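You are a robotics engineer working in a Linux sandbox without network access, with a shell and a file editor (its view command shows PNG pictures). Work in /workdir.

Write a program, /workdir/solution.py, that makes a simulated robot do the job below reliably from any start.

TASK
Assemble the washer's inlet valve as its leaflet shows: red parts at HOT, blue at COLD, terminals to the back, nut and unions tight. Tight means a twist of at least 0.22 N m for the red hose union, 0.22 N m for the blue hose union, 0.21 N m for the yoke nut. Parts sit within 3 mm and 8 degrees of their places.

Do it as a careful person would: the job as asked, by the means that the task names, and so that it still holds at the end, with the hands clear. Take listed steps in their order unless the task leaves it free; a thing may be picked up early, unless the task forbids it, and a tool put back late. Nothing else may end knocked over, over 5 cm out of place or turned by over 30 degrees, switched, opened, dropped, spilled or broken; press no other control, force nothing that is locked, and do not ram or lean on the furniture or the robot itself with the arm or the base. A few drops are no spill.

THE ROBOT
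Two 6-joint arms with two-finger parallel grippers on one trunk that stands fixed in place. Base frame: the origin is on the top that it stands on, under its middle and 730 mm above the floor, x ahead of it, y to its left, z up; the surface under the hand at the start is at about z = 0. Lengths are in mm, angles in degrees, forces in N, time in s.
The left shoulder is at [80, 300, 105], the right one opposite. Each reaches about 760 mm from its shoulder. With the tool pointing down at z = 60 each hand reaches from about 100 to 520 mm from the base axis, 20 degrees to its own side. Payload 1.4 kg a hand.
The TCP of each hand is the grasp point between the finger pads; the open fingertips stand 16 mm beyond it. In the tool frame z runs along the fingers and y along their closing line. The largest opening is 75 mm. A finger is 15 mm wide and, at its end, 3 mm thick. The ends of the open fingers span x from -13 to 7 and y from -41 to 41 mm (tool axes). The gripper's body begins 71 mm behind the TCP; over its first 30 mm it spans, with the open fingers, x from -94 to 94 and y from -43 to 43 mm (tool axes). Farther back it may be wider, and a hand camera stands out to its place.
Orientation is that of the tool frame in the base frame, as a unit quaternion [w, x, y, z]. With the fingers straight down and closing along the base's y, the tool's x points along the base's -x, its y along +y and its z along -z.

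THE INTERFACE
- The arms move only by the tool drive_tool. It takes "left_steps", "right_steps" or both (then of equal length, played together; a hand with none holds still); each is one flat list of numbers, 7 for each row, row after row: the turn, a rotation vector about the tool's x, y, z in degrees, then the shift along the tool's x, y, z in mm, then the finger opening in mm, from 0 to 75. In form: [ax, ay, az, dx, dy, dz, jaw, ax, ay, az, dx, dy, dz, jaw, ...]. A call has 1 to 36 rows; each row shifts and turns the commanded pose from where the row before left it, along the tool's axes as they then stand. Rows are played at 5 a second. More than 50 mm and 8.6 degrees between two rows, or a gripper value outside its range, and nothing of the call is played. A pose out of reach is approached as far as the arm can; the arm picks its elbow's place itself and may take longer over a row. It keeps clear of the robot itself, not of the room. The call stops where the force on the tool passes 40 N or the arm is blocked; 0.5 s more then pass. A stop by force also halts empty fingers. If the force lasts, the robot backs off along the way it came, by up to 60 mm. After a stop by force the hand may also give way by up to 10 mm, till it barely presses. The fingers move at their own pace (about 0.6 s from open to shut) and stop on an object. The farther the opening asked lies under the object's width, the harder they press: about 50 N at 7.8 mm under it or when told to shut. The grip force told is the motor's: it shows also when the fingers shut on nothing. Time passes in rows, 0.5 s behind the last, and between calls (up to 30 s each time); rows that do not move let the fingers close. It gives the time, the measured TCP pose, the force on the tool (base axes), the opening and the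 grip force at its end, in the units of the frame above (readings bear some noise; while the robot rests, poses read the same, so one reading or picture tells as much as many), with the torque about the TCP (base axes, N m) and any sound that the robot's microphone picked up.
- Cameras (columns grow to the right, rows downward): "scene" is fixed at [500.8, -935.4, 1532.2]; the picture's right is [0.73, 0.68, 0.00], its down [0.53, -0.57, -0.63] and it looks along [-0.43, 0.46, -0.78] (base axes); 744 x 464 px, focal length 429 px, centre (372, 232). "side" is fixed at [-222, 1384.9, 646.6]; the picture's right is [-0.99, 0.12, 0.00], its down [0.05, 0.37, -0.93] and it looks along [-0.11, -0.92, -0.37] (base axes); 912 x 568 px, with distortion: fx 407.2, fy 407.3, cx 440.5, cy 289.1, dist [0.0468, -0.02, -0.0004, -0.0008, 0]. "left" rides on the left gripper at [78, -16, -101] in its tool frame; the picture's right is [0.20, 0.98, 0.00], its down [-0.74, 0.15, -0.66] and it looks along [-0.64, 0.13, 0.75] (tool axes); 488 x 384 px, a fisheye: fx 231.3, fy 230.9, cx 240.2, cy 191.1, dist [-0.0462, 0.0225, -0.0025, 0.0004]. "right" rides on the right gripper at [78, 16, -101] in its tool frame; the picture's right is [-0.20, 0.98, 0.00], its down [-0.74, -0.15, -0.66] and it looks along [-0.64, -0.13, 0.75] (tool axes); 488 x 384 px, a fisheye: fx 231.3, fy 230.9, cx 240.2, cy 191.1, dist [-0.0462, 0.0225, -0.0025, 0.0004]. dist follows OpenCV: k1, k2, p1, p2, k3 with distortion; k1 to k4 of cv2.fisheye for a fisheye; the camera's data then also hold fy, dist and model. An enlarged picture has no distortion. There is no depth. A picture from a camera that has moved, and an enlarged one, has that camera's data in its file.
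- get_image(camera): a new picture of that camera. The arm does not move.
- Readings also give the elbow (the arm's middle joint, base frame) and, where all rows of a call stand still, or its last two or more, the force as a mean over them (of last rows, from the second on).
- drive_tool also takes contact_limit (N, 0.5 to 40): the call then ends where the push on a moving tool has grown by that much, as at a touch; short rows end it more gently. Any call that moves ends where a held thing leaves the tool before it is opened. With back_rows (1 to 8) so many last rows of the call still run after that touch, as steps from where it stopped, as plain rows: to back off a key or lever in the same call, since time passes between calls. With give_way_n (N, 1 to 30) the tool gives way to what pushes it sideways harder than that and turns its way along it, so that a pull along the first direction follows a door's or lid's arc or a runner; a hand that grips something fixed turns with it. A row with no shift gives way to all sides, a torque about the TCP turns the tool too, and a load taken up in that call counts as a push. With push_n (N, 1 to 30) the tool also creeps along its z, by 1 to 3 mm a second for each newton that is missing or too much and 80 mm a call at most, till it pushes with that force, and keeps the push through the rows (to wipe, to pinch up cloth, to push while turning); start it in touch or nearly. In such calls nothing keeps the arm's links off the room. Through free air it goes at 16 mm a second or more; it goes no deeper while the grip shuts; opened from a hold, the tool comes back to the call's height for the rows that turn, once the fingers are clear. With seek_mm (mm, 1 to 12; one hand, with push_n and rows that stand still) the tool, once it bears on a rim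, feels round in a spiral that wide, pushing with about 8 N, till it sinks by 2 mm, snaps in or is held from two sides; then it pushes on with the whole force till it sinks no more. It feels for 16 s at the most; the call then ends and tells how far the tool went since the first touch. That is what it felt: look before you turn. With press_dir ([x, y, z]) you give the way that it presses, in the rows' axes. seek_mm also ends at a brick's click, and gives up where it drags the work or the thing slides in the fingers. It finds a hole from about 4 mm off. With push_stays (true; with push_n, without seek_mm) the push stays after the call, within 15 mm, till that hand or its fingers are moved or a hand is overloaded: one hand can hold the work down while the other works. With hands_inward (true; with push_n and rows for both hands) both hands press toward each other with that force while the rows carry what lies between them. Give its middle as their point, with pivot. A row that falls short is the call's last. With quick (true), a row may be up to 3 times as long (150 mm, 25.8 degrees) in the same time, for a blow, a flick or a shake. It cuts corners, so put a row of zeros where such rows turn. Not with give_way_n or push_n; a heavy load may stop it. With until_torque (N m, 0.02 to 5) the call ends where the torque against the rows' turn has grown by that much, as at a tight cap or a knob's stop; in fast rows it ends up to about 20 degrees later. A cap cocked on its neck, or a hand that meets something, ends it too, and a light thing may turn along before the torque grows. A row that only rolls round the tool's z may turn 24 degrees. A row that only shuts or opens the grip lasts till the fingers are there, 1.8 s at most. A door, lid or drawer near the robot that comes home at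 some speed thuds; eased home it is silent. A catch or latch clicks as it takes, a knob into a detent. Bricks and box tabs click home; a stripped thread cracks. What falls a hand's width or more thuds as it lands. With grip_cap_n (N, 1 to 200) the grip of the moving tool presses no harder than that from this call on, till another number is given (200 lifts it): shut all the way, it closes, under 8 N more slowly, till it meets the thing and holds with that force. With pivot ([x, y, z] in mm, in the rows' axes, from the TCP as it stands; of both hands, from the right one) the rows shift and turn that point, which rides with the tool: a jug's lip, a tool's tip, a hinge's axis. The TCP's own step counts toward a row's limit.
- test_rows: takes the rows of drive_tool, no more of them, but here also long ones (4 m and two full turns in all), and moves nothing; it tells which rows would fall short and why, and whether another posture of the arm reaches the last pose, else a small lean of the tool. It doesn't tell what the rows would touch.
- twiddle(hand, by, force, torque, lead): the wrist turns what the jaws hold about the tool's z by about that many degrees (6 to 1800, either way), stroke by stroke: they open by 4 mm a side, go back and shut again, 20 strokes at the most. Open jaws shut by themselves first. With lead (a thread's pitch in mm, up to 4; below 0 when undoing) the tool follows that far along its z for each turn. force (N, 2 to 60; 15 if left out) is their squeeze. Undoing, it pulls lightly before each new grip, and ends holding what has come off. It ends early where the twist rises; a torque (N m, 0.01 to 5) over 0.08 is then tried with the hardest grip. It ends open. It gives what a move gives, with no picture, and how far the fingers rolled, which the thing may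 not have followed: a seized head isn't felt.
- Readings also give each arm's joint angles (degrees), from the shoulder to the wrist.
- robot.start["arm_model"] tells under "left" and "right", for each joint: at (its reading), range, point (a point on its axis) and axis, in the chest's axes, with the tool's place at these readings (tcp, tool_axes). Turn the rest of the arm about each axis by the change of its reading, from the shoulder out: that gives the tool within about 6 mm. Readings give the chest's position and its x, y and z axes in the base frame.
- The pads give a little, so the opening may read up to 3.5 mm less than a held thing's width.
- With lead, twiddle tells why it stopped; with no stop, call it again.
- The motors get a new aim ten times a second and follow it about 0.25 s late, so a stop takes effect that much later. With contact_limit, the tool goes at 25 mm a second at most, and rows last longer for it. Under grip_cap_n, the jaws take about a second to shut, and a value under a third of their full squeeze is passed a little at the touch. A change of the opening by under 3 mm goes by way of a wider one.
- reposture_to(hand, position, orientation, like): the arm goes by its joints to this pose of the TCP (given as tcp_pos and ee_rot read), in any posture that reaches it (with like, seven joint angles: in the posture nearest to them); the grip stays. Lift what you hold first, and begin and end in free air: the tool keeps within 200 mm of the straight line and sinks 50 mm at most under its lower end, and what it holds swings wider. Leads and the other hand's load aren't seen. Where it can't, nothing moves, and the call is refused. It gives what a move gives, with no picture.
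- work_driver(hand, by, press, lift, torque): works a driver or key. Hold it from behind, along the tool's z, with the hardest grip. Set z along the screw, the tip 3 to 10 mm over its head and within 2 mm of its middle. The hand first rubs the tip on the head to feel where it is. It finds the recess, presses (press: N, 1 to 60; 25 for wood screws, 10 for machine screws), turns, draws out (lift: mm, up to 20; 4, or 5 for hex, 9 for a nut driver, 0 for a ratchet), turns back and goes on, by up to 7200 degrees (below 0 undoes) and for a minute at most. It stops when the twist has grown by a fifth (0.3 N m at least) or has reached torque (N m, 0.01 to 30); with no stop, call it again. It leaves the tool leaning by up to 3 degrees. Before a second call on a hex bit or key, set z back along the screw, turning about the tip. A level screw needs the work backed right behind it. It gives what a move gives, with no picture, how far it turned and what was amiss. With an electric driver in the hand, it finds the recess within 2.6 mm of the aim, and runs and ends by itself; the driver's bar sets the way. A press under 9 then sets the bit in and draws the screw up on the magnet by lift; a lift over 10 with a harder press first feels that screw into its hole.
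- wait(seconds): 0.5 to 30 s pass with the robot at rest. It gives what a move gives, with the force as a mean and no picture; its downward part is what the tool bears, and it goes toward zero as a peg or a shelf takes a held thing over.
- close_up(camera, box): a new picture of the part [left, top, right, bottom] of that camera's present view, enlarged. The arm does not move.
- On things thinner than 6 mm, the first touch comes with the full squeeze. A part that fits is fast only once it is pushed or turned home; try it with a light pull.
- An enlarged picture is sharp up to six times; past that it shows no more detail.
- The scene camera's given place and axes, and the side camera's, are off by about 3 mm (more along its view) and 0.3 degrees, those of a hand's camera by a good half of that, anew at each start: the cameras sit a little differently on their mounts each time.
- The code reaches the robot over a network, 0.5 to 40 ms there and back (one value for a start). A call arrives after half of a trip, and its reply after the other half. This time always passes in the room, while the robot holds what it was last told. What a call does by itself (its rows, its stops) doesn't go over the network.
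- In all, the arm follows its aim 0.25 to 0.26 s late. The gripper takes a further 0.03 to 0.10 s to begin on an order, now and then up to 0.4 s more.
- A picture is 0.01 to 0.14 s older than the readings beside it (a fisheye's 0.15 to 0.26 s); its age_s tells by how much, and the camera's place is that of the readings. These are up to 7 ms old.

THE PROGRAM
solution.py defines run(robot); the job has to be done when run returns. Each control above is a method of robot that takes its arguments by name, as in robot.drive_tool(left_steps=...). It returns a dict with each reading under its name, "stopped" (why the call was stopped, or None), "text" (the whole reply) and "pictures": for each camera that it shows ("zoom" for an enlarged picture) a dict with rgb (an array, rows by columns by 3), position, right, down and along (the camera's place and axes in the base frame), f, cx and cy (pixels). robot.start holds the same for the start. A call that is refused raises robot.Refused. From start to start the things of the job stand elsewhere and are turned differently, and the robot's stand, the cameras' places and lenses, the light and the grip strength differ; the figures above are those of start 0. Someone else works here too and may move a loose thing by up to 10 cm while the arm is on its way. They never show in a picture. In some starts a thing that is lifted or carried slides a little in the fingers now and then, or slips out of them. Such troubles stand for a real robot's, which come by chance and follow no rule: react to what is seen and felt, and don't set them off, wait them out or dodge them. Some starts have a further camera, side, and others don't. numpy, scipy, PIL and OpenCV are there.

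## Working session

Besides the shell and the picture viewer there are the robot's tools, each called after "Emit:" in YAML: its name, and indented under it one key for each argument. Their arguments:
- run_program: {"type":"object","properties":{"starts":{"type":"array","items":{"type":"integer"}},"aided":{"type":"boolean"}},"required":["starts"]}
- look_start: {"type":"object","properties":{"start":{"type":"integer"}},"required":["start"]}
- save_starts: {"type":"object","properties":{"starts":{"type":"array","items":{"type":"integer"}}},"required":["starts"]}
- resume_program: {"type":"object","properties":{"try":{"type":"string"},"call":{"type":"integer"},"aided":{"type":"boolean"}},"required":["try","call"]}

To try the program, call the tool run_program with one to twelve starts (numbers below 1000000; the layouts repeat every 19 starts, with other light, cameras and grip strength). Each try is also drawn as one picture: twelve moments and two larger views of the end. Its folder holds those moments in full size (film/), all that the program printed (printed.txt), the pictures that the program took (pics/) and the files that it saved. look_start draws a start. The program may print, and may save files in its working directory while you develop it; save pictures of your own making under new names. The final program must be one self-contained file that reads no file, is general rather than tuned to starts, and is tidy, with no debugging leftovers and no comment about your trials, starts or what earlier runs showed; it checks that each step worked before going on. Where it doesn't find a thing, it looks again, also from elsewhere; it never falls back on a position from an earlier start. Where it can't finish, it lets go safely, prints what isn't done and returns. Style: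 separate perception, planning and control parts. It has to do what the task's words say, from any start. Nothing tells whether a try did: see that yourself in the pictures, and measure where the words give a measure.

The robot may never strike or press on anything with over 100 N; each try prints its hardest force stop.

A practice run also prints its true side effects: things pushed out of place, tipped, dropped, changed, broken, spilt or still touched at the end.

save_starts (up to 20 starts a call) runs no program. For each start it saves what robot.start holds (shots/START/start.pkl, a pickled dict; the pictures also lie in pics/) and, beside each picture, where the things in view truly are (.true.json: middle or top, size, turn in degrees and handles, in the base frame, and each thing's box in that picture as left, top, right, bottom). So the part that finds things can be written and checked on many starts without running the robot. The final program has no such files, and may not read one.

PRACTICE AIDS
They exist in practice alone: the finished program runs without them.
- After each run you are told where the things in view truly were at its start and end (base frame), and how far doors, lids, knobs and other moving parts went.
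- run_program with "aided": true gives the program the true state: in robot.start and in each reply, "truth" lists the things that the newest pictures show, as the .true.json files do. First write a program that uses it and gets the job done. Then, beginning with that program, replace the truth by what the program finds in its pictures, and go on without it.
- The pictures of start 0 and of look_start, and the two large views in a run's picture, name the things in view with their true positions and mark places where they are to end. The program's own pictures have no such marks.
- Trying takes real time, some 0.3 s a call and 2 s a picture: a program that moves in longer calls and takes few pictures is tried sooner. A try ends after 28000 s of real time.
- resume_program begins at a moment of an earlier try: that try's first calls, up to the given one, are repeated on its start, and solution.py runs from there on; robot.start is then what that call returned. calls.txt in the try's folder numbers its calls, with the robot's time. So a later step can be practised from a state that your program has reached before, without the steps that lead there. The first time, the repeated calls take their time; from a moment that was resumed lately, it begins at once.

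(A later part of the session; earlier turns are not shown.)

```bash
cd /workdir; cat src/a_* src/b_* src/c_* src/d_*
```

```text
from collections import Counter, namedtuple
from copy import copy
from functools import cached_property, lru_cache

import cv2
import numpy as np
from scipy.optimize import least_squares
from scipy.spatial.transform import Rotation

# =============================================================================
# Geometry: poses are 4 x 4 matrices, singly or in stacks; units are mm and degrees
# =============================================================================

UP = np.array([0.0, 0.0, 1.0])
DOWN = np.diag([-1.0, 1.0, -1.0])
RANDOM = np.random.default_rng(0)


def norm(v):
    return np.linalg.norm(v, axis=-1)


def unit(v):
    v = np.asarray(v, float)
    return v / np.maximum(norm(v), 1e-12)[..., None]


def sin(degrees):
    return np.sin(np.radians(degrees))


def cos(degrees):
    return np.cos(np.radians(degrees))


def arctan(y, x):
    return np.degrees(np.arctan2(y, x))


def wrap(degrees, period=360.0):
    return (degrees + period / 2) % period - period / 2


def heading(v):
    return arctan(v[..., 1], v[..., 0])


def angle_between(a, b):
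    return arctan(norm(np.cross(a, b)), np.sum(a * b, -1))


def rotation(vector):
    angle = norm(vector)[..., None, None]
    K = np.cross(np.eye(3), unit(vector)[..., None, :])
    return np.eye(3) + sin(angle) * K + (1 - cos(angle)) * K @ K


def rotation_vector(R):
    return Rotation.from_matrix(R.reshape(-1, 3, 3)).as_rotvec(degrees=True).reshape(R.shape[:-1])


def turn(axis, degrees):
    """The rotation about 'x', 'y' or 'z'."""
    return rotation(np.multiply.outer(degrees, np.eye(3)['xyz'.index(axis)]))


def swing(a, b):
    """The smallest rotation that takes direction a to direction b."""
    return rotation(unit(np.cross(a, b) + [1e-9, 0, 0]) * angle_between(a, b)[..., None])


def pose(position=(0, 0, 0), R=np.eye(3)):
    T = np.zeros(np.broadcast_shapes(np.shape(position)[:-1], np.shape(R)[:-2]) + (4, 4))
    T[..., :3, :3], T[..., :3, 3], T[..., 3, 3] = R, position, 1
    return T


def spin(degrees):
    return pose(R=turn('z', degrees))


def rotate(R, vector):
    return (R[..., :3, :3] @ np.asarray(vector, float)[..., None])[..., 0]


def inverse(T):
    R = T[..., :3, :3].swapaxes(-1, -2)
    return pose(-rotate(R, T[..., :3, 3]), R)


def apply(T, points):
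    """Points of the frame T in the outer frame; for a stack of poses, one set of points each."""
    shift = T[:3, 3] if T.ndim == 2 else T[..., None, :3, 3]
    return np.asarray(points, float) @ T[..., :3, :3].swapaxes(-1, -2) + shift


def shifted(T, shift):
    return pose(shift) @ T


def raised(T, height):
    return shifted(T, np.multiply.outer(height, UP))


def nudged(T, step):
    """T after a step (shift, rotation vector) along the outer axes, turned about its own origin."""
    return pose(T[..., :3, 3] + step[..., :3], rotation(step[..., 3:]) @ T[..., :3, :3])


def difference(A, B):
    """The step for nudged() that takes B to A."""
    turned = A[..., :3, :3] @ B[..., :3, :3].swapaxes(-1, -2)
    return np.concatenate([A[..., :3, 3] - B[..., :3, 3], rotation_vector(turned)], -1)


def upright(T):
    """T with its z axis set to the vertical."""
    return pose(T[..., :3, 3], swing(T[..., :3, 2], UP) @ T[..., :3, :3])


def tilt(T):
    return angle_between(T[..., :3, 2], UP)


def grid(*ranges):
    return [values.ravel() for values in np.meshgrid(*ranges)]


def hand_axes(yaw, lean, cant=0.0):
    """The tool pointing down, leant towards a heading and canted about that heading."""
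    return turn('z', yaw) @ turn('y', -np.asarray(lean)) @ turn('x', cant) @ DOWN


# =============================================================================
# Models: solids, and the edges that they show from an eye
# =============================================================================

PATCH = 2.5


class Solid:
    """A mesh through rings of points, each counter-clockwise, going up on its outside.

    It is closed by two caps or, if hollow, by joining the last ring to the first.
    """

    def __init__(self, rings, paint=None, hollow=False):
        self.rings, self.paint, self.hollow = np.asarray(rings, float), paint, hollow
        count, n = self.rings.shape[:2]
        i, j, ends = np.arange(n), (np.arange(n) + 1) % n, np.full(n, count * n)
        faces = [] if hollow else [(ends, j, i), (ends + 1, ends - n + i, ends - n + j)]
        for ring in range(count if hollow else count - 1):
            low, high = ring * n, (ring + 1) % count * n
            faces += [(low + i, low + j, high + j), (low + i, high + j, high + i)]
        faces = np.hstack(faces).T
        self.vertices = np.vstack([self.rings.reshape(-1, 3), self.rings[[0, -1]].mean(1)])
        self.corners = a, b, c = self.vertices[faces.T]
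        self.normals = np.cross(b - a, c - a)
        self.middle = (self.vertices.min(0) + self.vertices.max(0)) / 2
        self.radius = norm(self.vertices - self.middle).max()
        sides = np.sort(np.stack([faces, np.roll(faces, 1, 1)], -1).reshape(-1, 2))
        order = np.lexsort(sides.T)
        self.edges, self.edge_faces = sides[order[::2]], (order // 3).reshape(-1, 2)

    def facing(self, eye):
        return np.sum(self.normals * (eye - self.corners[0]), 1) > 0

    def silhouette(self, eye):
        front = self.facing(eye)[self.edge_faces]
        return self.vertices[self.edges[front[:, 0] != front[:, 1]]]

    def hides(self, eye, points, slack):
        hidden = np.zeros(len(points), bool)
        rays, length = unit(points - eye), norm(points - eye)
        near = np.flatnonzero(np.sum((self.middle - eye) ** 2) - (rays @ (self.middle - eye)) ** 2 < self.radius ** 2)
        if len(near):
            front = self.facing(eye)
            a, b, c = self.corners[:, front] - eye
            i, j = np.nonzero((rays[near] @ np.cross([b, c, a], [a, b, c]).swapaxes(1, 2) > 0).all(0))
            normals = self.normals[front][j]
            depth = np.sum(a[j] * normals, 1) / np.sum(rays[near[i]] * normals, 1)
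            hidden[near[i[depth < length[near[i]] - slack]]] = True
        return hidden

    def surface(self, spacing):
        """Points spread evenly over the surface, and their normals."""
        area = np.cumsum(norm(self.normals)) / 2
        index = np.arange(int(area[-1] / spacing ** 2) + 1) + 0.5
        face = np.searchsorted(area, index / len(index) * area[-1])
        u, v = np.sqrt(index * 0.7549 % 1)[:, None], (index * 0.5698 % 1)[:, None]
        a, b, c = self.corners[:, face]
        return a + u * (b - a) + u * v * (c - b), unit(self.normals[face])


def circle(radius, z, x=0.0, y=0.0, lobes=0.0):
    a = np.arange(0, 360, 10)
    radius = 1.0025 * radius + lobes * cos(6 * a)
    return np.column_stack([x + radius * cos(a), y + radius * sin(a), np.full(len(a), float(z))])


def rounded(half_x, half_y, corner, z, x=0.0, y=0.0):
    points = [(sx * (half_x - corner) + corner * cos(a), sy * (half_y - corner) + corner * sin(a), 0.0)
              for k, (sx, sy) in enumerate([(1, 1), (-1, 1), (-1, -1), (1, -1)])
              for a in 90 * k + np.linspace(0, 90, 6 if corner else 1)]
    return np.array(points) + [x, y, z]


def lathe(profile, paint=None, x=0.0, y=0.0, hollow=False):
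    return Solid([circle(r, z, x, y) for r, z in profile], paint, hollow)


def box(xs, ys, zs, paint=None, corner=0.0):
    return Solid([rounded(np.ptp(xs) / 2, np.ptp(ys) / 2, corner, z, np.mean(xs), np.mean(ys)) for z in zs], paint)


def rod(start, end, radius):
    T = pose(start, swing(UP, end - start))
    return Solid([apply(T, circle(radius, z)[::4]) for z in (-radius, norm(end - start) + radius)])


class Shape:
    """Solids, and closed lines on them that show as edges wherever they can be seen."""

    def __init__(self, solids, lines=()):
        self.solids, self.lines = solids, lines
        self.vertices = np.vstack([solid.vertices for solid in solids])
        self.middle = (self.vertices.min(0) + self.vertices.max(0)) / 2
        self.radius = norm(self.vertices - self.middle).max()

    def hides(self, eye, points, slack=0.8):
        return np.any([solid.hides(eye, points, slack) for solid in self.solids], 0)

    def edges(self, eye, spacing):
        """Points on the edges seen from the eye, their tangents, and the length each stands for."""
        segments = np.concatenate([solid.silhouette(eye) for solid in self.solids]
                                  + [np.stack([line, np.roll(line, -1, 0)], 1) for line in self.lines])
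        _, first = np.unique(np.round(segments.sum(1) @ [1.0, 0.713, 0.377], 3), return_index=True)
        start, span = segments[first, 0], segments[first, 1] - segments[first, 0]
        length = norm(span)
        count = np.maximum(np.round(length / spacing), 1).astype(int)
        owner = np.repeat(np.arange(len(start)), count)
        share = (np.arange(len(owner)) - np.repeat(np.cumsum(count) - count, count) + 0.5) / count[owner]
        points = start[owner] + share[:, None] * span[owner]
        seen = ~self.hides(eye, points) & (length[owner] > 1e-3)
        return points[seen], unit(span[owner][seen]), (length / count)[owner][seen]

    def cloud(self, spacing):
        return np.vstack([solid.surface(spacing)[0] for solid in self.solids])

    @cached_property
    def skin(self):
        """Points on the painted solids, their normals, and their paints."""
        patches = [(*solid.surface(PATCH), solid.paint) for solid in self.solids if solid.paint]
        return (np.vstack([patch[0] for patch in patches] or [np.zeros((0, 3))]),
                np.vstack([patch[1] for patch in patches] or [np.zeros((0, 3))]),
                np.array([paint for points, _, paint in patches for _ in points]))


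def combined(placed):
    """One shape out of several (shape, pose) pairs."""
    return Shape([Solid(apply(T, solid.rings), hollow=solid.hollow) for shape, T in placed for solid in shape.solids],
                 [apply(T, line) for shape, T in placed for line in shape.lines])


class Relief:
    """The height of the highest thing over each square mm of the table, widened step by step."""

    ORIGIN, SIZE = np.array([-150, -750]), np.array([1000, 1500])
    MARGINS = (0, 1, 2, 3, 5, 8, 12, 18)

    def __init__(self, things):
        heights = np.zeros(self.SIZE, np.uint8)
        slices = [apply(T, np.vstack(pair)) for shape, T in things for solid in shape.solids
                  for pair in zip(solid.rings, solid.rings[1:])]
        for points in sorted(slices, key=lambda points: points[:, 2].max()):
            outline = cv2.convexHull(np.int32(np.round((points[:, :2] - self.ORIGIN)[:, ::-1] * 16)))
            cv2.fillConvexPoly(heights, outline, int(np.clip(np.round(points[:, 2].max()), 0, 255)), shift=4)
        self.levels = {}
        for margin in range(self.MARGINS[-1] + 1):
            if margin in self.MARGINS:
                self.levels[margin] = heights
            heights = cv2.dilate(heights, cv2.getStructuringElement((cv2.MORPH_RECT, cv2.MORPH_CROSS)[margin % 2], (3, 3)))

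    def cells(self, points):
        cells = np.clip(np.round(points[..., :2] - self.ORIGIN), 0, self.SIZE - 1).astype(int)
        return cells[..., 0], cells[..., 1]

    def height(self, points):
        return self.levels[0][self.cells(points)]

    def heights_near(self, point, radius):
        (left, right), (front, back) = self.cells(point + np.array([[-radius], [radius]]))
        return set(self.levels[0][left:right + 1, front:back + 1].ravel().tolist())

    def clearance(self, poses, cloud, headroom=np.inf):
        """The widest margin that a cloud keeps at each pose, or -1; downwards, headroom is enough."""
        points = apply(poses, cloud)
        (x, y), z = self.cells(points), points[..., 2]
        result, owner = np.full(len(poses), -1.0), np.indices(z.shape)[0]
        for margin in self.MARGINS[::-1]:
            tight = z < self.levels[margin][x, y] + min(margin, headroom)
            x, y, z, owner = x[tight], y[tight], z[tight], owner[tight]
            result[(result < 0) & (np.bincount(owner, minlength=len(poses)) == 0)] = margin
        return result


# =============================================================================
# Models: the robot
# =============================================================================

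SIDES = {'left': 1, 'right': -1}
SHOULDER_OUT, SHOULDER_Z, ELBOW_ZERO = 20.0, 105.0, 13.75
LINKS = np.array([264.0, 252.25, 74.0])
WRIST_TO_TCP = np.array([44.0, 0.0, 166.3])
JOINT_LIMITS = np.array([[-148, 148], [-88, 118], [28, 175], [-88, 88], [-88, 88], [-118, 118]])
WIDE_OPEN = 75.0

# Cross-sections of a finger in the tool frame: z, its span in x, its span beyond half the opening.
FINGER = [(-48.0, (-70.8, 7.2), (3.0, 22.6)), (-38.4, (-53.3, 7.2), (2.5, 18.6)),
          (-11.4, (-28.5, 7.0), (0.66, 7.5)), (15.6, (-5.2, 6.8), (-0.06, 2.83))]
FINGERTIP, FINGERTIP_HALF_WIDTH = np.array([0.8, 0.0, 15.6]), 6.0
PALM = Shape([box((-76, -14), (-58, 58), (-72, -48)), box((-94, -2), (-46, 46), (-200, -68))])
CAMERAS = {side: Shape([box((56, 100), (-22 - 16 * side, 22 - 16 * side), (-125, -79)), box((0, 70), (-20, 20), (-150, -105))])
           for side in SIDES.values()}
STAND = Shape([lathe([(56, 0), (56, 250)])]
              + [solid for y in (300, -300) for solid in (box((24, 96), (y - 100, y + 100), (0, 4)),
                                                          lathe([(42, 0), (42, 60), (56, 60), (56, 150)], x=60, y=y))])


def arm_base(side):
    return np.array([60.0, 300.0 * side, 0.0])


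def link_slopes(q):
    return np.cumsum(q[..., 1:4], -1) - [0, ELBOW_ZERO, 0]


def joint_points(side, q):
    """The shoulder, the elbow, the end of the forearm and the middle of the wrist."""
    slopes = link_slopes(q)
    links = np.stack([LINKS * sin(slopes), 0 * slopes, LINKS * cos(slopes)], -1)
    points = np.cumsum(np.insert(links, 0, [SHOULDER_OUT, 0, SHOULDER_Z], -2), -2)
    return apply(pose(arm_base(side), turn('z', q[..., 0])), points)


def forward(side, q):
    R = turn('z', q[..., 0]) @ turn('y', link_slopes(q)[..., 2]) @ turn('x', q[..., 4]) @ turn('z', q[..., 5])
    return pose(joint_points(side, q)[..., 3, :] + R @ WRIST_TO_TCP, R)


def joints(side, T):
    """The joint angles for a tool pose; out of reach, the elbow comes out past its limit."""
    wrist = T[..., :3, 3] - rotate(T, WRIST_TO_TCP) - arm_base(side)
    swivel = heading(wrist)
    R = turn('z', -swivel) @ T[..., :3, :3]
    slope = arctan(R[..., 0, 2], R[..., 2, 2]) % 360
    out = norm(wrist[..., :2]) - SHOULDER_OUT - LINKS[2] * sin(slope)
    up = wrist[..., 2] - SHOULDER_Z - LINKS[2] * cos(slope)
    upper, fore = LINKS[:2]
    bend = np.degrees(np.arccos(np.clip((out ** 2 + up ** 2 - upper ** 2 - fore ** 2) / (2 * upper * fore), -1, 1)))
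    shoulder = arctan(out, up) - arctan(fore * sin(bend), upper + fore * cos(bend))
    return np.stack([swivel, shoulder, bend + ELBOW_ZERO, slope - shoulder - bend - ELBOW_ZERO,
                     arctan(-R[..., 1, 2], norm(R[..., 1, :2])), arctan(R[..., 1, 0], R[..., 1, 1])], -1)


def joint_room(q):
    """How far the joints are from the nearest limit."""
    return np.minimum(q - JOINT_LIMITS[:, 0], JOINT_LIMITS[:, 1] - q).min(-1)


def within_limits(q):
    return np.clip(q, JOINT_LIMITS[:, 0] + 2, JOINT_LIMITS[:, 1] - 2)


def weight_torques(q):
    """Roughly what the arm's own weight puts on each joint, in N m."""
    slopes = link_slopes(q)
    levers = LINKS * sin(slopes) / 1000
    wrist = 10 * (levers[..., 2] + 0.056 * sin(slopes[..., 2]) * cos(q[..., 4]))
    elbow = wrist + 18 * levers[..., 1]
    sideways = 0.56 * cos(slopes[..., 2]) * sin(q[..., 4])
    return np.stack([0 * wrist, elbow + 28 * levers[..., 0], elbow, wrist, sideways, 0 * wrist], -1)


def links(side, q):
    points = joint_points(side, q)
    return Shape([rod(a, b, 40) for a, b in zip(points, points[1:])])


def fingers(opening, margin=0.0):
    return Shape([Solid([rounded(np.ptp(xs) / 2 + margin, np.ptp(ys) / 2 + margin, 0, z + margin,
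                                 np.mean(xs), side * (opening / 2 + np.mean(ys))) for z, xs, ys in FINGER])
                  for side in (1, -1)])


# =============================================================================
# Models: the valve on its board, the parts, and the steps of the leaflet
# =============================================================================

# The valve's frame lies in the middle of its top face: x to the back, y towards HOT.
VALVE_TOP, BOARD_TOP, REST_TOP = 47, 12, 20
SOCKET_X, SOCKET_Y, INLET_X, INLET_Y, INLET_TOP, STUD_TOP = 30.0, 40.0, -30.0, 45.0, 22.66, 60.7
HOT, COLD = 1, -1

VALVE = Shape(
    [box((-56, 56), (-77.9, 77.9), (-25.4, 0.1), corner=9.9), box((-74.2, 74.2), (-114.4, 114.4), (-27.45, -26.85)),
     lathe([(6.85, 0), (6.85, 37.6), (2.9, 37.6), (2.9, STUD_TOP)], x=SOCKET_X),
     rod(np.array([56.0, 0, -13]), np.array([79.0, 0, -13]), 7.5)]
    + [lathe([(12.37, 0.87), (12.37, 10.4), (13.19, 11.4), (13.19, 21.55), (12.07, INLET_TOP)], x=INLET_X, y=y)
       for y in (INLET_Y, -INLET_Y)],
    [line for side in (HOT, COLD) for line in (circle(13.73, 0, SOCKET_X, side * SOCKET_Y),
                                               circle(18, 0.87, INLET_X, side * INLET_Y),
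                                               circle(9.65, INLET_TOP, INLET_X, side * INLET_Y))])
BOARD = Shape([box((-205, 125), (-440, 440), (-47, -35))], [rounded(165, 440, 0, -35, x=-40)])
RESTS = Shape([box((-159, -121), (y - 3.5, y + 3.5), (-35, -27)) for y in (55, 96)]
              + [lathe([(r - 4, -35), (r, -35), (r, z), (r - 4, z)], x=x, y=side * y, hollow=True) for side in (1, -1)
                 for x, y, r, z in ((59, 250, 10.5, -27), (-37, 281, 13.5, -27), (-130, 190, 11, -27), (-130, 190, 7, -22))])
LEAFLET = Shape([Solid([rounded(150 - 0.3 * z, 213, 0, z - 40, 277 + 0.3 * z) for z in range(0, 300, 20)])])

# Where the fingers may take a part: a span along its axis, its width there, the headings of the
# tool and its greatest lean from the axis, and the squeeze in N.
Hold = namedtuple('Hold', 'low high width headings lean squeeze', defaults=((0,), 180, 30))


class Kind:
    """A kind of part; its frame lies in the middle of its foot.

    rests: the tilts at which it can lie on a level; period: the spin after which it looks alike.
    """

    def __init__(self, name, solids, lines, holds, rests, period=15):
        self.name, self.shape, self.rests, self.period = name, Shape(solids, lines), rests, period
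        self.height, self.cloud = self.shape.vertices[:, 2].max(), self.shape.cloud(3)
        self.paint = Counter(self.shape.skin[2]).most_common(1)[0][0]
        foot = self.shape.vertices[self.shape.vertices[:, 2] < 0.1]
        self.tipping = arctan(np.abs(foot[:, 1]).max(initial=4), self.cloud[:, 2].mean())
        self.holds, grips = [], []
        for hold in holds:
            yaw, lean = grid(hold.headings, [lean for lean in range(-175, 181, 5) if abs(lean) <= hold.lean])
            slack = (hold.high - hold.low) / 2 - FINGERTIP_HALF_WIDTH * np.abs(sin(lean))
            z = (hold.low + hold.high) / 2 - slack * np.clip(2 * cos(lean), -1, 1)
            tips = rotate(turn('z', yaw), np.c_[3.5 * sin(lean), 0 * z, z])
            grips += list(pose(tips, hand_axes(yaw, lean)) @ pose(-FINGERTIP))
            self.holds += [hold] * len(z)
        self.grips = np.array(grips)

    def respun(self, T, like):
        """The pose that looks just as T does and is spun most like another."""
        spun = heading(upright(inverse(T) @ like)[:3, 0])
        return T @ spin(spun if self.period <= 15 else spun - wrap(spun, self.period))


DIAPHRAGM = Kind('diaphragm',
                 [lathe([(11.5, 0), (12.92, 2), (12.92, 7.4)], 'black'),
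                  lathe([(8.25, 7.4), (8.25, 14.5), (7.75, 15), (5.32, 15), (5.32, 7.4)], 'grey')],
                 [circle(8.25, 7.4), circle(8.25, 14.5), circle(5.32, 15), circle(5.32, 7.4)],
                 [Hold(8.6, 15, 16.5, lean=35), Hold(1, 12, 25.8)], (0, 122, 180))
PLUNGER = Kind('plunger', [lathe([(4, 0), (5, 1), (5, 27), (4, 28)], 'steel')], [circle(5, 27), circle(4, 28)],
               [Hold(14, 27, 10)], (0, 90))
GUIDE = Kind('plunger guide',
             [lathe([(16.3, 0), (16.3, 4.1), (11.2, 4.1), (11.2, 36.8), (10.2, 38.8), (4.8, 38.8), (4.8, 44.4), (3.8, 47)], 'yellow')],
             [circle(16.3, 0), circle(8, 0), circle(16.3, 4.1), circle(10.2, 38.8), circle(3.8, 47)], [Hold(18, 36, 22.4)], (0, 98))
YOKE = Kind('coil yoke', [box((-12.9, 12.9), (-61.7, 61.7), (3.7, 4), 'steel')],
            [circle(5.45, 4, 0, 39.8), circle(5.45, 4, 0, -39.8), circle(3.4, 4)],
            [Hold(-3, 4, 26, (90,), 50)], (0,), period=180)
NUT = Kind('yoke nut',
           [lathe([(7, 0), (8, 1), (8, 6)], 'yellow'),
            Solid([circle(r, z, lobes=0.75) for r, z in ((13.55, 6), (13.55, 15.4), (11.9, 17.1))], 'black')],
           [circle(5.55, 17.1, lobes=0.35), circle(3.2, 17.1)], [Hold(6, 16, 25.6)], (0, 55, 90, 180), period=60)
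STRAINER = Kind('strainer',
                [lathe([(6.2, 0), (8.15, 4), (8.15, 30), (7.7, 31)], 'steel')]
                + [lathe([(8.55, z), (8.55, z + 1.25)]) for z in (4, 12.55, 21.1, 29.6)],
                [circle(8.15, z) for z in (5.25, 13.8, 22.35)] + [circle(7.7, 31)], [Hold(20, 30, 17)], (0, 90, 180))
WASHER = Kind('hose washer',
              [lathe([(8.9, 0), (12.3, 0), (12.67, 0.4), (12.67, 3.4), (12.15, 3.95), (8.9, 3.95)], 'orange', hollow=True)],
              [circle(8.9, 3.95), circle(8.9, 0.02)], [Hold(0.6, 3.9, 25, lean=20, squeeze=3)], (0,))
COILS, UNIONS = {}, {}
for _side, _colour in ((HOT, 'red'), (COLD, 'blue')):
    COILS[_side] = Kind(f'{_colour} coil',
                        [Solid([rounded(19 - d, 19 - d, 5 - d, z) for d, z in ((0.5, 0), (0, 0.5), (0, 33.2), (0.5, 33.7))], _colour),
                         box((19, 25.4), (-10.1, 10.1), (14, 26), 'black'), *(box((25.4, 34), ys, (19.6, 20.4), 'yellow') for ys in ((-8.3, -2), (2, 8.3)))],
                        [circle(11.9, 33.7), rounded(18.8, 18.8, 5, 33.6)], [Hold(18, 30, 38, (0, 180))], (0, 90), period=360)
    UNIONS[_side] = Kind(f'{_colour} hose union',
                         [lathe([(18, 0), (18.2, 14.7), (17, 17.7)], _colour),
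                          lathe([(13.95, 17.7), (13.95, 21.7), (5.8, 24.5), (7.25, 27.5), (7.25, 39.3), (6, 44.8)], 'yellow')],
                         [circle(13.95, 17.75), circle(13.95, 21.7), circle(4.45, 44.8), circle(14.2, 0)], [Hold(3, 15, 36)], (0, 113))
KINDS = [DIAPHRAGM, PLUNGER, GUIDE, YOKE, NUT, STRAINER, WASHER, *COILS.values(), *UNIONS.values()]


class Step:
    """One part's place on the valve.

    entry: how far over its seat the part first meets what it goes onto; onto: the step that put that there;
    drop: how far over its seat the fingers have to let go; thread, pitch and twist: of its thread, if any.
    """

    def __init__(self, name, kind, seat, entry, onto=None, drop=0.0, thread=0.0, pitch=0.0, twist=0.0):
        self.name, self.kind, self.seat, self.entry, self.onto = name, kind, pose(seat), entry, onto
        self.drop, self.thread, self.pitch, self.twist = drop, thread, pitch, twist


def leaflet_steps():
    sockets, inlets = [], []
    for side, label in ((HOT, 'HOT'), (COLD, 'COLD')):
        x, y = SOCKET_X, side * SOCKET_Y
        diaphragm = Step(f'diaphragm at {label}', DIAPHRAGM, (x, y, -7), 7)
        plunger = Step(f'plunger at {label}', PLUNGER, (x, y, 0.4), 7.6, diaphragm)
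        guide = Step(f'plunger guide at {label}', GUIDE, (x, y, 0), 28.4, plunger)
        sockets.append([diaphragm, plunger, guide, Step(f'coil at {label}', COILS[side], (x, y, 4), 42, guide)])
        x, y = INLET_X, side * INLET_Y
        strainer = Step(f'strainer at {label}', STRAINER, (x, y, 0.5), 22.2, drop=4)
        washer = Step(f'washer at {label}', WASHER, (x, y, INLET_TOP), 9, strainer, drop=2)
        union = Step(f'hose union at {label}', UNIONS[side], (x, y, 10), 21.5, washer, thread=9, pitch=2.2, twist=0.22)
        inlets.append([strainer, washer, union])
    return [*(step for pair in zip(*sockets) for step in pair),
            Step('yoke', YOKE, (SOCKET_X, 0, 38), STUD_TOP - 38),
            Step('yoke nut', NUT, (SOCKET_X, 0, 42.5), STUD_TOP - 42.5, thread=7, pitch=1.0, twist=0.21),
            *(step for pair in zip(*inlets) for step in pair)]


STEPS = leaflet_steps()


class Thing:
    """A part that has been found; step is the one it was fitted in, if any."""

    def __init__(self, kind, T):
        self.kind, self.pose, self.step = kind, T, None

    @property
    def middle(self):
        return apply(self.pose, self.kind.shape.middle)


class Bench:
    """What is known to stand on the table. The board's frame is the valve's as it was first found."""

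    def __init__(self, valve):
        self.valve, self.board, self.things = valve, valve, []
        self.ground = Relief(self.fixtures())

    def fixtures(self):
        return [(STAND, np.eye(4)), (VALVE, self.valve), (BOARD, self.board), (RESTS, self.board), (LEAFLET, self.board)]

    def move_valve(self, valve):
        for thing in self.things:
            if thing.step:
                thing.pose = valve @ inverse(self.valve) @ thing.pose
        self.valve = valve

    def shapes(self, without=None):
        return self.fixtures() + [(thing.kind.shape, thing.pose) for thing in self.things if thing is not without]

    def assembly(self, without=None):
        """The valve with the parts on it, in its own frame."""
        return combined([(VALVE, np.eye(4))] + [(thing.kind.shape, inverse(self.valve) @ thing.pose)
                                                for thing in self.things if thing.step and thing is not without])

    def loose(self, kind):
        return [thing for thing in self.things if thing.kind is kind and thing.step is None]

    def fitted(self, step):
        return next((thing for thing in self.things if thing.step is step), None)

    def seat(self, step):
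        return self.valve @ step.seat

    def way_in(self, step, height):
        """Where a part belongs at some height over its seat: it follows the lean of what it passes over."""
        seat, base = self.seat(step), self.fitted(step.onto) if step.onto and not step.thread else None
        aside = (apply(base.pose, [0, 0, base.kind.height]) - seat[:3, 3]) * [1, 1, 0] if base else 0
        return shifted(seat, aside * np.clip(height / step.entry, 0, 1) + height * UP)

    def next_step(self):
        return next((step for step in STEPS if not self.fitted(step)), None)

    def missing(self):
        return Counter(step.kind for step in STEPS) - Counter(thing.kind for thing in self.things)

    def enter(self, kind, T):
        """Adds a part in place of any loose one that was thought to be there."""
        thing = Thing(kind, T)
        self.things = [other for other in self.things if other.step or norm(other.middle - thing.middle) > 13] + [thing]
        return thing

    def forget(self, things):
        self.things = [thing for thing in self.things if thing not in things]

    def is_seated(self, part, step, slack=0.0):
        """Whether a part is in its place, or no more than slack over it."""
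        off = inverse(self.seat(step)) @ part.pose
        spun = abs(wrap(heading(upright(off)[:3, 0]), part.kind.period)) if part.kind.period > 90 else 0
        return norm(off[:2, 3]) < 2.5 and -3 < off[2, 3] < 2.3 + slack and tilt(off) < 9 and spun < 4.5
```

```bash
cd /workdir; cat src/e_* src/f_* src/g_*
```

```text
# =============================================================================
# Perception: views, and fitting a shape to the edges in them
# =============================================================================

class Lens:
    """Projects between a camera's own frame and its pixels."""

    def __init__(self, f, centre, k=None):
        self.f, self.centre, self.k, self.fisheye = np.array(f), np.array(centre), k, k is not None

    @classmethod
    def of(cls, picture):
        f, centre = [picture['f'], picture.get('fy', picture['f'])], np.array([picture['cx'], picture['cy']])
        return cls(f, centre - 0.5, picture['dist']) if picture.get('model') == 'fisheye' else cls(f, centre - 0.2)

    def _bent(self, theta):
        return theta * np.polyval(np.r_[self.k[::-1], 1.0], theta ** 2)

    def project(self, points):
        xy, z = points[..., :2], points[..., 2:]
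        if not self.fisheye:
            return self.centre + self.f * xy / np.maximum(z, 1e-3)
        return self.centre + self.f * unit(xy) * self._bent(np.arctan2(norm(xy)[..., None], z))

    def rays(self, pixels):
        xy = (np.asarray(pixels, float) - self.centre) / self.f
        if not self.fisheye:
            return unit(np.concatenate([xy, np.ones_like(xy[..., :1])], -1))
        theta = r = norm(xy)[..., None]
        for _ in range(8):
            theta = theta + r - self._bent(theta)
        return np.concatenate([unit(xy) * np.sin(theta), np.cos(theta)], -1)


def lab_colours(rgb):
    return cv2.cvtColor(rgb.astype(np.float32) / 255, cv2.COLOR_RGB2Lab)


def colour_gradients(lab, blur):
    """The x and y gradients of lightness and of the two colour channels."""
    smooth = np.dstack([cv2.GaussianBlur(lab[..., 0], (0, 0), blur),
                        cv2.GaussianBlur(lab[..., 1:], (0, 0), max(blur, 1.2))])
    return [cv2.Sobel(smooth, cv2.CV_32F, dx, 1 - dx, scale=0.125) for dx in (1, 0)]


def clarity(gradient):
    """How clear an edge is, from 0 to 1."""
    return gradient ** 2 / (gradient ** 2 + 1)


class View:
    """A picture, where its camera stood, and the (shape, pose) pairs that may block its sight."""

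    def __init__(self, rgb, lens, camera, blockers, valid):
        self.rgb, self.lens, self.camera, self.blockers = rgb, lens, camera, blockers
        self.valid = cv2.erode(np.uint8(valid), np.ones((5, 5)), borderValue=0)
        self._gradients = {}

    @classmethod
    def whole(cls, picture, camera, blockers):
        """The view of a fisheye picture; its corners are dark."""
        lens, (rows, columns) = Lens.of(picture), np.indices(picture['rgb'].shape[:2])
        return cls(picture['rgb'], lens, camera, blockers, np.hypot(columns - lens.centre[0], rows - lens.centre[1]) < 236)

    @classmethod
    def enlarged(cls, picture, camera, blockers):
        """The view of an enlarged picture, as if the camera had been turned towards its middle."""
        return cls(picture['rgb'], Lens.of(picture), camera, blockers, np.ones(picture['rgb'].shape[:2])).straightened()

    def straightened(self):
        height, width = self.valid.shape
        pixels = np.float32([[0, 0], [width, 0], [width, height], [0, height]])
        corners = self.lens.rays(pixels)
        R = swing(UP, unit(corners.sum(0)))
        flat = Lens([1, 1], [0, 0]).project(corners @ R)
        f = np.sqrt(height * width / cv2.contourArea(np.float32(flat)))
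        lens, size = Lens([f, f], -f * flat.min(0)), np.int32(f * np.ptp(flat, axis=0))
        warp = cv2.getPerspectiveTransform(pixels, np.float32(lens.project(corners @ R)))
        rgb = cv2.warpPerspective(self.rgb, warp, size, flags=cv2.INTER_CUBIC, borderMode=cv2.BORDER_REPLICATE)
        return View(rgb, lens, self.camera @ pose(R=R), self.blockers, cv2.warpPerspective(self.valid, warp, size))

    @property
    def eye(self):
        return self.camera[:3, 3]

    def behind(self, blockers):
        view = copy(self)
        view.blockers = self.blockers + blockers
        return view

    def project(self, points):
        return self.lens.project(apply(inverse(self.camera), points))

    def rays(self, pixels):
        return rotate(self.camera, self.lens.rays(pixels))

    def on_level(self, pixels, z):
        rays = self.rays(pixels)
        return self.eye + rays * (z - self.eye[2]) / np.minimum(rays[..., 2:], -1e-3)

    def scale(self, point):
        """Pixels per mm at a point."""
        return self.lens.f[0] / norm(point - self.eye)

    def shows(self, points):
        pixels = np.clip(np.round(self.project(points)), 0, np.array(self.valid.shape[::-1]) - 1).astype(int)
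        seen = (self.valid[pixels[:, 1], pixels[:, 0]] > 0) & ((points - self.eye) @ self.camera[:3, 2] > 10)
        for shape, T in self.blockers:
            back = inverse(T)
            seen[seen] = ~shape.hides(apply(back, self.eye), apply(back, points[seen]))
        return seen

    def outline(self, shape, T, spacing):
        """The visible edges of a shape: points, their pixels, normals there, and lengths in pixels."""
        points, tangents, lengths = shape.edges(apply(inverse(T), self.eye), spacing)
        points, tangents = apply(T, points), rotate(T, tangents)
        seen = self.shows(points)
        pixels = self.project(points[seen])
        along = (self.project(points[seen] + 0.01 * tangents[seen]) - pixels) / 0.01
        return points[seen], pixels, unit(along) @ [[0, 1], [-1, 0]], norm(along) * lengths[seen]

    def edges_across(self, pixels, normals, reach):
        """Along each normal: where edges lie, and how clear each is, from 0 to 1."""
        blur = 0.7 if reach < 5 else 1.2
        if blur not in self._gradients:
            self._gradients[blur] = colour_gradients(lab_colours(self.rgb), blur)
        step = np.clip(reach / 10, 0.25, 1.0)
        offsets = np.arange(-2 * reach, 2 * reach + step, step)
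        x, y = np.float32(pixels.T[..., None] + offsets * normals.T[..., None])
        gx, gy = (cv2.remap(g, x, y, cv2.INTER_CUBIC) for g in self._gradients[blur])
        nx, ny = np.float32(normals.T[..., None, None])
        across = norm(gx * nx + gy * ny) * cv2.remap(self.valid, x, y, cv2.INTER_NEAREST)
        strength = np.maximum(across - norm(gy * nx - gx * ny), 0)[:, 1:-1]
        before, here, after = across[:, :-2], across[:, 1:-1], across[:, 2:]
        peak = (here > before) & (here >= after)
        places = offsets[1:-1] + peak * step * (before - after) / np.minimum(2 * (before + after - 2 * here), -1e-6)
        return places, peak * clarity(strength)


class EdgeSearch:
    """The edges of one view that lie near a shape's outline, and how a step of the shape moves that."""

    def __init__(self, view, shape, T, reach):
        scale = view.scale(apply(T, shape.middle))
        self.reach = np.clip(reach * scale, 2.0, 24.0)
        self.points, pixels, normals, lengths = view.outline(shape, T, max(8 / scale, shape.radius / 40))
        self.weights = np.minimum(lengths / 8, 1)
        moved = view.project(self.points[:, None] + 0.01 * np.eye(3)) - pixels[:, None]
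        slopes = np.sum(moved * normals[:, None], 2) / 0.01
        self.jacobian = np.c_[slopes, np.radians(np.cross(self.points - T[:3, 3], slopes))]
        if len(pixels):
            self.places, self.clarity = view.edges_across(pixels, normals, self.reach)

    def pull(self, step, narrowing):
        """Where the edges draw each outline point after a step, how firmly, and how well it lies on one."""
        spread = max(self.reach * narrowing, 0.6)
        shares = self.clarity * np.exp(-0.5 * ((self.places - (self.jacobian @ step)[:, None]) / spread) ** 2)
        total = shares.sum(1)
        firmness = self.weights * total / (total + 0.15) / spread ** 2
        return (shares * self.places).sum(1) / (total + 1e-9), firmness, shares.max(1)


class Fit:
    """The pose at which a shape best lies on the edges in some views.

    doubt is the covariance of the guess; reaches tell how far edges are sought, pass by pass.
    score is the share of the outline that lies on edges; information is the inverse covariance.
    """

    def __init__(self, shape, guess, views, doubt, reaches=(2.0, 1.0, 0.5, 0.3), start=None):
        self.pose, self.score = guess if start is None else start, 0.0
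        self.information = prior = np.linalg.inv(doubt)
        for reach in reaches:
            searches = [EdgeSearch(view, shape, self.pose, reach) for view in views]
            searches = [search for search in searches if search.weights.sum() > 3]
            if not searches:
                self.score = 0.0
                return
            J, step = np.vstack([search.jacobian for search in searches]), np.zeros(6)
            held_back = prior @ difference(guess, self.pose)
            for narrowing in np.geomspace(1, 0.25, 7):
                targets, firmness, matches = np.hstack([search.pull(step, narrowing) for search in searches])
                self.information = (J.T * firmness) @ J + prior
                step = np.linalg.solve(self.information, (J.T * firmness) @ targets + held_back)
            self.pose = nudged(self.pose, step)
            self.score = np.average(matches, weights=np.hstack([search.weights for search in searches]))


def doubt(shift, angle, axes=np.eye(3)):
    """The covariance of a pose from its standard deviations along and about some axes."""
    basis = np.kron(np.eye(2), axes[:3, :3])
    return basis @ np.diag(np.r_[np.broadcast_to(shift, 3), np.broadcast_to(angle, 3)] ** 2.0) @ basis.T


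# =============================================================================
# Perception: finding things
# =============================================================================

def camera_mount(picture, read_tool, opening):
    """The camera's pose in the tool frame, set right by where it sees the fingers."""
    axes = Rotation.from_matrix(np.column_stack([picture[key] for key in ('right', 'down', 'along')])).as_matrix()
    told = inverse(read_tool) @ pose(picture['position'], axes)
    fit = Fit(fingers(opening), np.eye(4), [View.whole(picture, told, [])], doubt(3, 0.1), (2.5, 1.5, 1, 0.7))
    return inverse(fit.pose) @ told if fit.score > 0.3 else told


# Each paint as the logarithms of its red and of its blue over its green.
PAINTS = {'wood': (0.24, -0.33), 'grey': (0.03, -0.03), 'yellow': (0.25, -0.75), 'orange': (0.62, -0.54),
          'red': (0.85, -0.2), 'blue': (-0.3, 0.4)}


class Clues:
    """A view's edges by direction, and its paints, on a grid of cells; known outlines are left out."""

    CELL, RIM, DIRECTIONS = 0.7, 80, np.arange(0, 180, 15)

    def __init__(self, view, point, known=()):
        self.view, self.cell = view, self.CELL * view.scale(point)
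        rgb, valid = (cv2.resize(image, None, fx=1 / self.cell, fy=1 / self.cell, interpolation=cv2.INTER_AREA)
                      for image in (view.rgb, view.valid))
        gx, gy = colour_gradients(lab_colours(rgb), 0.7)
        across = np.float32([norm(gx * cos(a) + gy * sin(a)) for a in self.DIRECTIONS])
        self.size, counted = np.array(valid.shape[::-1]), np.array([valid] * len(across))
        for shape, T in known:
            _, pixels, normals, _ = view.outline(shape, T, 1.5)
            for cell, direction in zip(self.cells(pixels).tolist(), self.directions(normals)):
                for k in range(direction - 2, direction + 3):
                    cv2.circle(counted[k % len(counted)], cell, 5, 0, -1)
        self.edges = clarity(np.maximum(across - 1.5 * np.roll(across, 6, 0), 0)) * counted
        logs, brightness = np.log(cv2.GaussianBlur(rgb, (0, 0), 0.7) + 6.0), rgb.max(-1)
        nearest = norm((logs[..., ::2] - logs[..., 1:2])[:, :, None] - list(PAINTS.values())).argmin(-1)
        self.paints = {name: nearest == k for k, name in enumerate(PAINTS)}
        grey, dark = self.paints['grey'], brightness < 0.5 * np.percentile(brightness, 75)
        self.paints.update(black=dark, grey=grey & ~dark, steel=grey & (brightness > 40))
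        layers = [*enumerate(self.edges - 0.25 * counted), *((name, (mask - 0.7) * valid) for name, mask in self.paints.items())]
        self.layers = {key: np.pad(np.float32(layer), self.RIM) for key, layer in layers}

    def cells(self, pixels):
        return np.clip((pixels + 0.5) / self.cell, 0, self.size - 1).astype(int)

    def directions(self, normals):
        return np.round(heading(normals) / 15).astype(int) % len(self.DIRECTIONS)

    def patches(self, shape, T):
        """Cells, paints and areas of a shape's visible skin. Steel mirrors its surroundings unless it faces up."""
        points, normals, paints = shape.skin
        eye = apply(inverse(T), self.view.eye)
        facing = np.sum(normals * unit(eye - points), 1)
        seen = (facing > 0.3) & ((paints != 'steel') | (rotate(T, normals)[:, 2] > 0.8))
        seen[seen] = ~shape.hides(eye, points[seen]) & self.view.shows(apply(T, points[seen]))
        return self.cells(self.view.project(apply(T, points[seen]))), paints[seen], facing[seen] * PATCH ** 2

    def likeness(self, shape, T):
        """The share of a shape's skin that shows the right paint."""
        cells, paints, areas = self.patches(shape, T)
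        return np.dot([self.paints[paint][y, x] for (x, y), paint in zip(cells, paints)], areas) / max(areas.sum(), 1)

    def painted_area(self, paint, point, radius):
        (x, y), (rows, columns) = self.cells(self.view.project(point)), np.indices(self.size[::-1])
        return self.paints[paint][np.hypot(columns - x, rows - y) < radius / self.CELL].sum() * self.CELL ** 2

    def slide(self, shape, T, reach):
        """The evidence for a shape at its best place on the same level within reach, and its pose there."""
        view, reach = self.view, min(int(reach / self.CELL), self.RIM)
        _, pixels, normals, lengths = view.outline(shape, T, 2.5)
        cells, paints, areas = self.patches(shape, T)
        total = np.zeros((2 * reach + 1, 2 * reach + 1), np.float32)
        for (x, y), key, weight in zip(np.vstack([self.cells(pixels), cells]) + self.RIM, [*self.directions(normals), *paints],
                                       np.float32(np.r_[lengths / self.cell * self.CELL, 0.1 * areas])):
            total += weight * self.layers[key][y - reach:y + reach + 1, x - reach:x + reach + 1]
        middle, (row, column) = apply(T, shape.middle), np.unravel_index(total.argmax(), total.shape)
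        place = view.on_level(view.project(middle) + self.cell * np.array([column - reach, row - reach]), middle[2])
        return total.max(), shifted(T, place - middle)

    def busy_pixels(self):
        """Pixels round which edges run in more than one direction, the busiest first."""
        sums = np.array([cv2.GaussianBlur(np.maximum(layer - 0.3, 0), (0, 0), 5 / self.CELL) for layer in np.float32(self.edges)])
        busy = sums.sum(0) - np.abs(np.tensordot(np.exp(2j * np.radians(self.DIRECTIONS)), sums, 1))
        rows, columns = np.nonzero((busy > 0.22) & (busy == cv2.dilate(busy, np.ones((21, 21)))))
        return (np.c_[columns, rows][np.argsort(-busy[rows, columns])] + 0.5) * self.cell - 0.5


def best_fit(shape, guess, views, covariance, enough, reaches=(2, 1, 0.5, 0.3)):
    """A fit from the guess; unless that scores enough, also from the likeliest poses within the doubt."""
    best = Fit(shape, guess, views, covariance, reaches)
    reach, scatter = 3 * np.sqrt(np.diag(covariance)[:3].max()), RANDOM.multivariate_normal(np.zeros(6), covariance, 30)
    for view in views:
        if best.score < enough:
            clues = Clues(view, apply(guess, shape.middle))
            slid = [clues.slide(shape, T, reach) for T in [guess, *nudged(guess, scatter)]]
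            for _, start in slid[:1] + sorted(slid[1:], key=lambda found: -found[0])[:4]:
                fit = Fit(shape, guess, views, covariance, reaches, start)
                best = fit if fit.score > best.score + 0.02 else best
    return best


def unexplained(view, point, bench):
    """Points round which a view shows more than the fixtures would, the most striking first."""
    pixels = Clues(view, point, [(VALVE, bench.valve), (BOARD, bench.board), (RESTS, bench.board)]).busy_pixels()
    pixels = pixels[view.behind([(LEAFLET, bench.board), (STAND, np.eye(4))]).shows(view.on_level(pixels, 0))]
    high, low = view.on_level(pixels, VALVE_TOP + 8), view.on_level(pixels, BOARD_TOP + 10)
    return np.where((bench.ground.height(high) >= VALVE_TOP)[:, None], high, low)


def attitudes(kind, tilts):
    """Poses of a part that cover all its looks at some tilts, each with its lowest point at height 0."""
    spins = np.arange(0, kind.period, min(15, 400 / kind.shape.radius) if kind.period > 15 else 15)
    poses = pose(R=np.array([rotation(tilt * np.array([cos(a), sin(a), 0])) @ turn('z', b) for tilt in tilts
                             for a in np.linspace(0, 360, int(sin(tilt) * 20) + 1, endpoint=False) for b in spins]))
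    return raised(poses, -apply(poses, kind.shape.vertices)[..., 2].min(1))


def supported(kind, T, level, ground):
    """Whether there is ground at this level under a part's lowest points."""
    vertices = apply(T, kind.shape.vertices)
    foot = vertices[vertices[:, 2] < vertices[:, 2].min() + 1]
    return level in ground.heights_near(foot.mean(0), 3 + 0.7 * norm(foot - foot.mean(0)).max())


def guesses(clues, kind, point, reach, ground):
    """The likeliest poses of a part near a point: standing, lying, or leaning on a ledge."""
    view, shape, found = clues.view, kind.shape, []
    levels = ground.heights_near(point, reach + 15) & {0, BOARD_TOP, REST_TOP, VALVE_TOP}
    for level in levels:
        leans = [lean for lean in (20, 42) if level < max(levels) and sin(lean) * shape.radius < 20]
        for T in raised(attitudes(kind, [*kind.rests, *leans]), level):
            middle = apply(T, shape.middle)
            evidence, T = clues.slide(shape, shifted(T, view.on_level(view.project(point), middle[2]) - middle), reach)
            if supported(kind, T, level, ground):
                found.append((evidence, T))
    poses = [T for _, T in sorted(found, key=lambda guess: -guess[0])]
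    return poses[:4] + [T for T in poses[4:] if tilt(T) < 1][:1]


def recognise(view, point, kinds, bench, hints=()):
    """The kind and pose of the part that best accounts for what a view shows near a point, or None."""
    clues = Clues(view, point, [(VALVE, bench.valve), (BOARD, bench.board)])
    best, most = None, 0
    for kind in kinds:
        shape = kind.shape
        if clues.painted_area(kind.paint, point, shape.radius + 10) < 0.15 * shape.radius ** 2:
            continue
        for number, T in enumerate([*hints, *guesses(clues, kind, point, 10 + 0.7 * shape.radius, bench.ground)]):
            standing = tilt(T) < 1
            fit = Fit(shape, T, [view], doubt((3, 3, 1), (0.3, 0.3, 8) if standing else 4), (2, 1, 0.6, 0.4))
            evidence = clues.slide(shape, fit.pose, 0)[0] * (1.3 if standing else 1) * (1.05 if number < len(hints) else 1)
            if fit.score > 0.4 and clues.likeness(shape, fit.pose) > 0.55 and evidence > max(most, 15 + 0.05 * shape.radius ** 2):
                best, most = (kind, fit.pose), evidence
    return best


def blobs(mask, least):
    count, _, stats, middles = cv2.connectedComponentsWithStats(np.uint8(mask))
    return middles[1:][stats[1:, cv2.CC_STAT_AREA] >= least]


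def find_valve(view):
    """Fits the valve wherever a red and a blue patch lie as far apart as the rings of its inlets."""
    r, g, b = np.moveaxis(cv2.GaussianBlur(view.rgb, (0, 0), 0.8) + 1.0, 2, 0)
    reds = view.on_level(blobs((r > 2.0 * g) & (r > 45), 15), VALVE_TOP)
    blues = view.on_level(blobs((b > 1.7 * r) & (b > 45), 15), VALVE_TOP)
    best = None
    for red in reds:
        for blue in blues[np.abs(norm(blues - red) - 2 * INLET_Y) < 25]:
            guess = pose((red + blue) / 2, turn('z', heading(red - blue) - 90)) @ pose([-INLET_X, 0, 0])
            fit = best_fit(VALVE, guess, [view], doubt((12, 12, 8), 4), 0.7, (6, 3, 1.5, 1))
            best = fit if best is None or fit.score > best.score else best
    return best if best is not None and best.score > 0.5 else None


# =============================================================================
# Perception: where the arms truly are, learnt from their sightings of the valve
# =============================================================================

class Calibration:
    """The stand may lean; each arm has joint offsets, joint flex under its weight, and an offset of the tool."""

    USUAL = np.r_[np.zeros(6), 0, 0, 0, 0.5, 1.2, 0, -0.7, 0, 0, 0, 0, 0]
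    SPREAD = np.r_[1, 1, 1.5, 2.5, 2.5, 2, 0.01, 0.1, 0.15, 0.5, 0.7, 0.01, 0.7, 0.7, 0.7, 0.3, 0.3, 0.3]

    def __init__(self):
        self.errors = {side: self.USUAL for side in SIDES.values()}
        self.stand, self.valve, self.sightings = np.eye(4), None, []

    def tool(self, side, q):
        """The tool's true pose at these joint readings."""
        errors = self.errors[side]
        return self.stand @ forward(side, q + errors[:6] + errors[6:12] * weight_torques(q)) @ nudged(np.eye(4), errors[12:])

    def readings(self, side, tool):
        """The joint readings at which the tool truly has this pose."""
        errors = self.errors[side]
        q = joints(side, inverse(self.stand) @ tool @ inverse(nudged(np.eye(4), errors[12:]))) - errors[:6]
        return q - errors[6:12] * weight_torques(q - errors[6:12] * weight_torques(q))

    def learn(self, side, q, fit):
        """Takes in a fit of the valve that was made with the present errors at these joint readings."""
        covariance = 2 * np.linalg.inv(fit.information) + doubt(0.35, 0.12)
        weight = np.linalg.cholesky(np.linalg.inv(covariance)).T
        self.sightings.append((side, q, inverse(self.tool(side, q)) @ fit.pose, weight))
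        sides, qs, seen, weights = map(np.array, zip(*self.sightings))

        def adopt(x):
            self.valve = pose([x[0], x[1], VALVE_TOP], turn('z', x[2]))
            self.stand = pose([0, 0, x[3]], rotation(np.r_[x[4:6], 0]))
            self.errors = dict(zip(SIDES.values(), x[6:].reshape(2, -1)))

        def residuals(x):
            adopt(x)
            out = [x[2:6] / [20, 3, 1, 1]]
            for side, errors in self.errors.items():
                mine = sides == side
                out.append((errors - self.USUAL) / self.SPREAD)
                if mine.any():
                    off = difference(self.tool(side, qs[mine]) @ seen[mine], self.valve)
                    off = (weights[mine] @ off[..., None])[..., 0]
                    out.append((off / (1 + (norm(off)[:, None] / 5) ** 2) ** 0.25).ravel())
            return np.concatenate(out)

        valve = fit.pose if self.valve is None else self.valve
        guess = np.concatenate([valve[:2, 3], [heading(valve[:3, 0]), self.stand[2, 3]],
                                rotation_vector(self.stand[:3, :3])[:2], *self.errors.values()])
        adopt(least_squares(residuals, guess, method='lm', ftol=1e-4, x_scale=1.0).x)
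```

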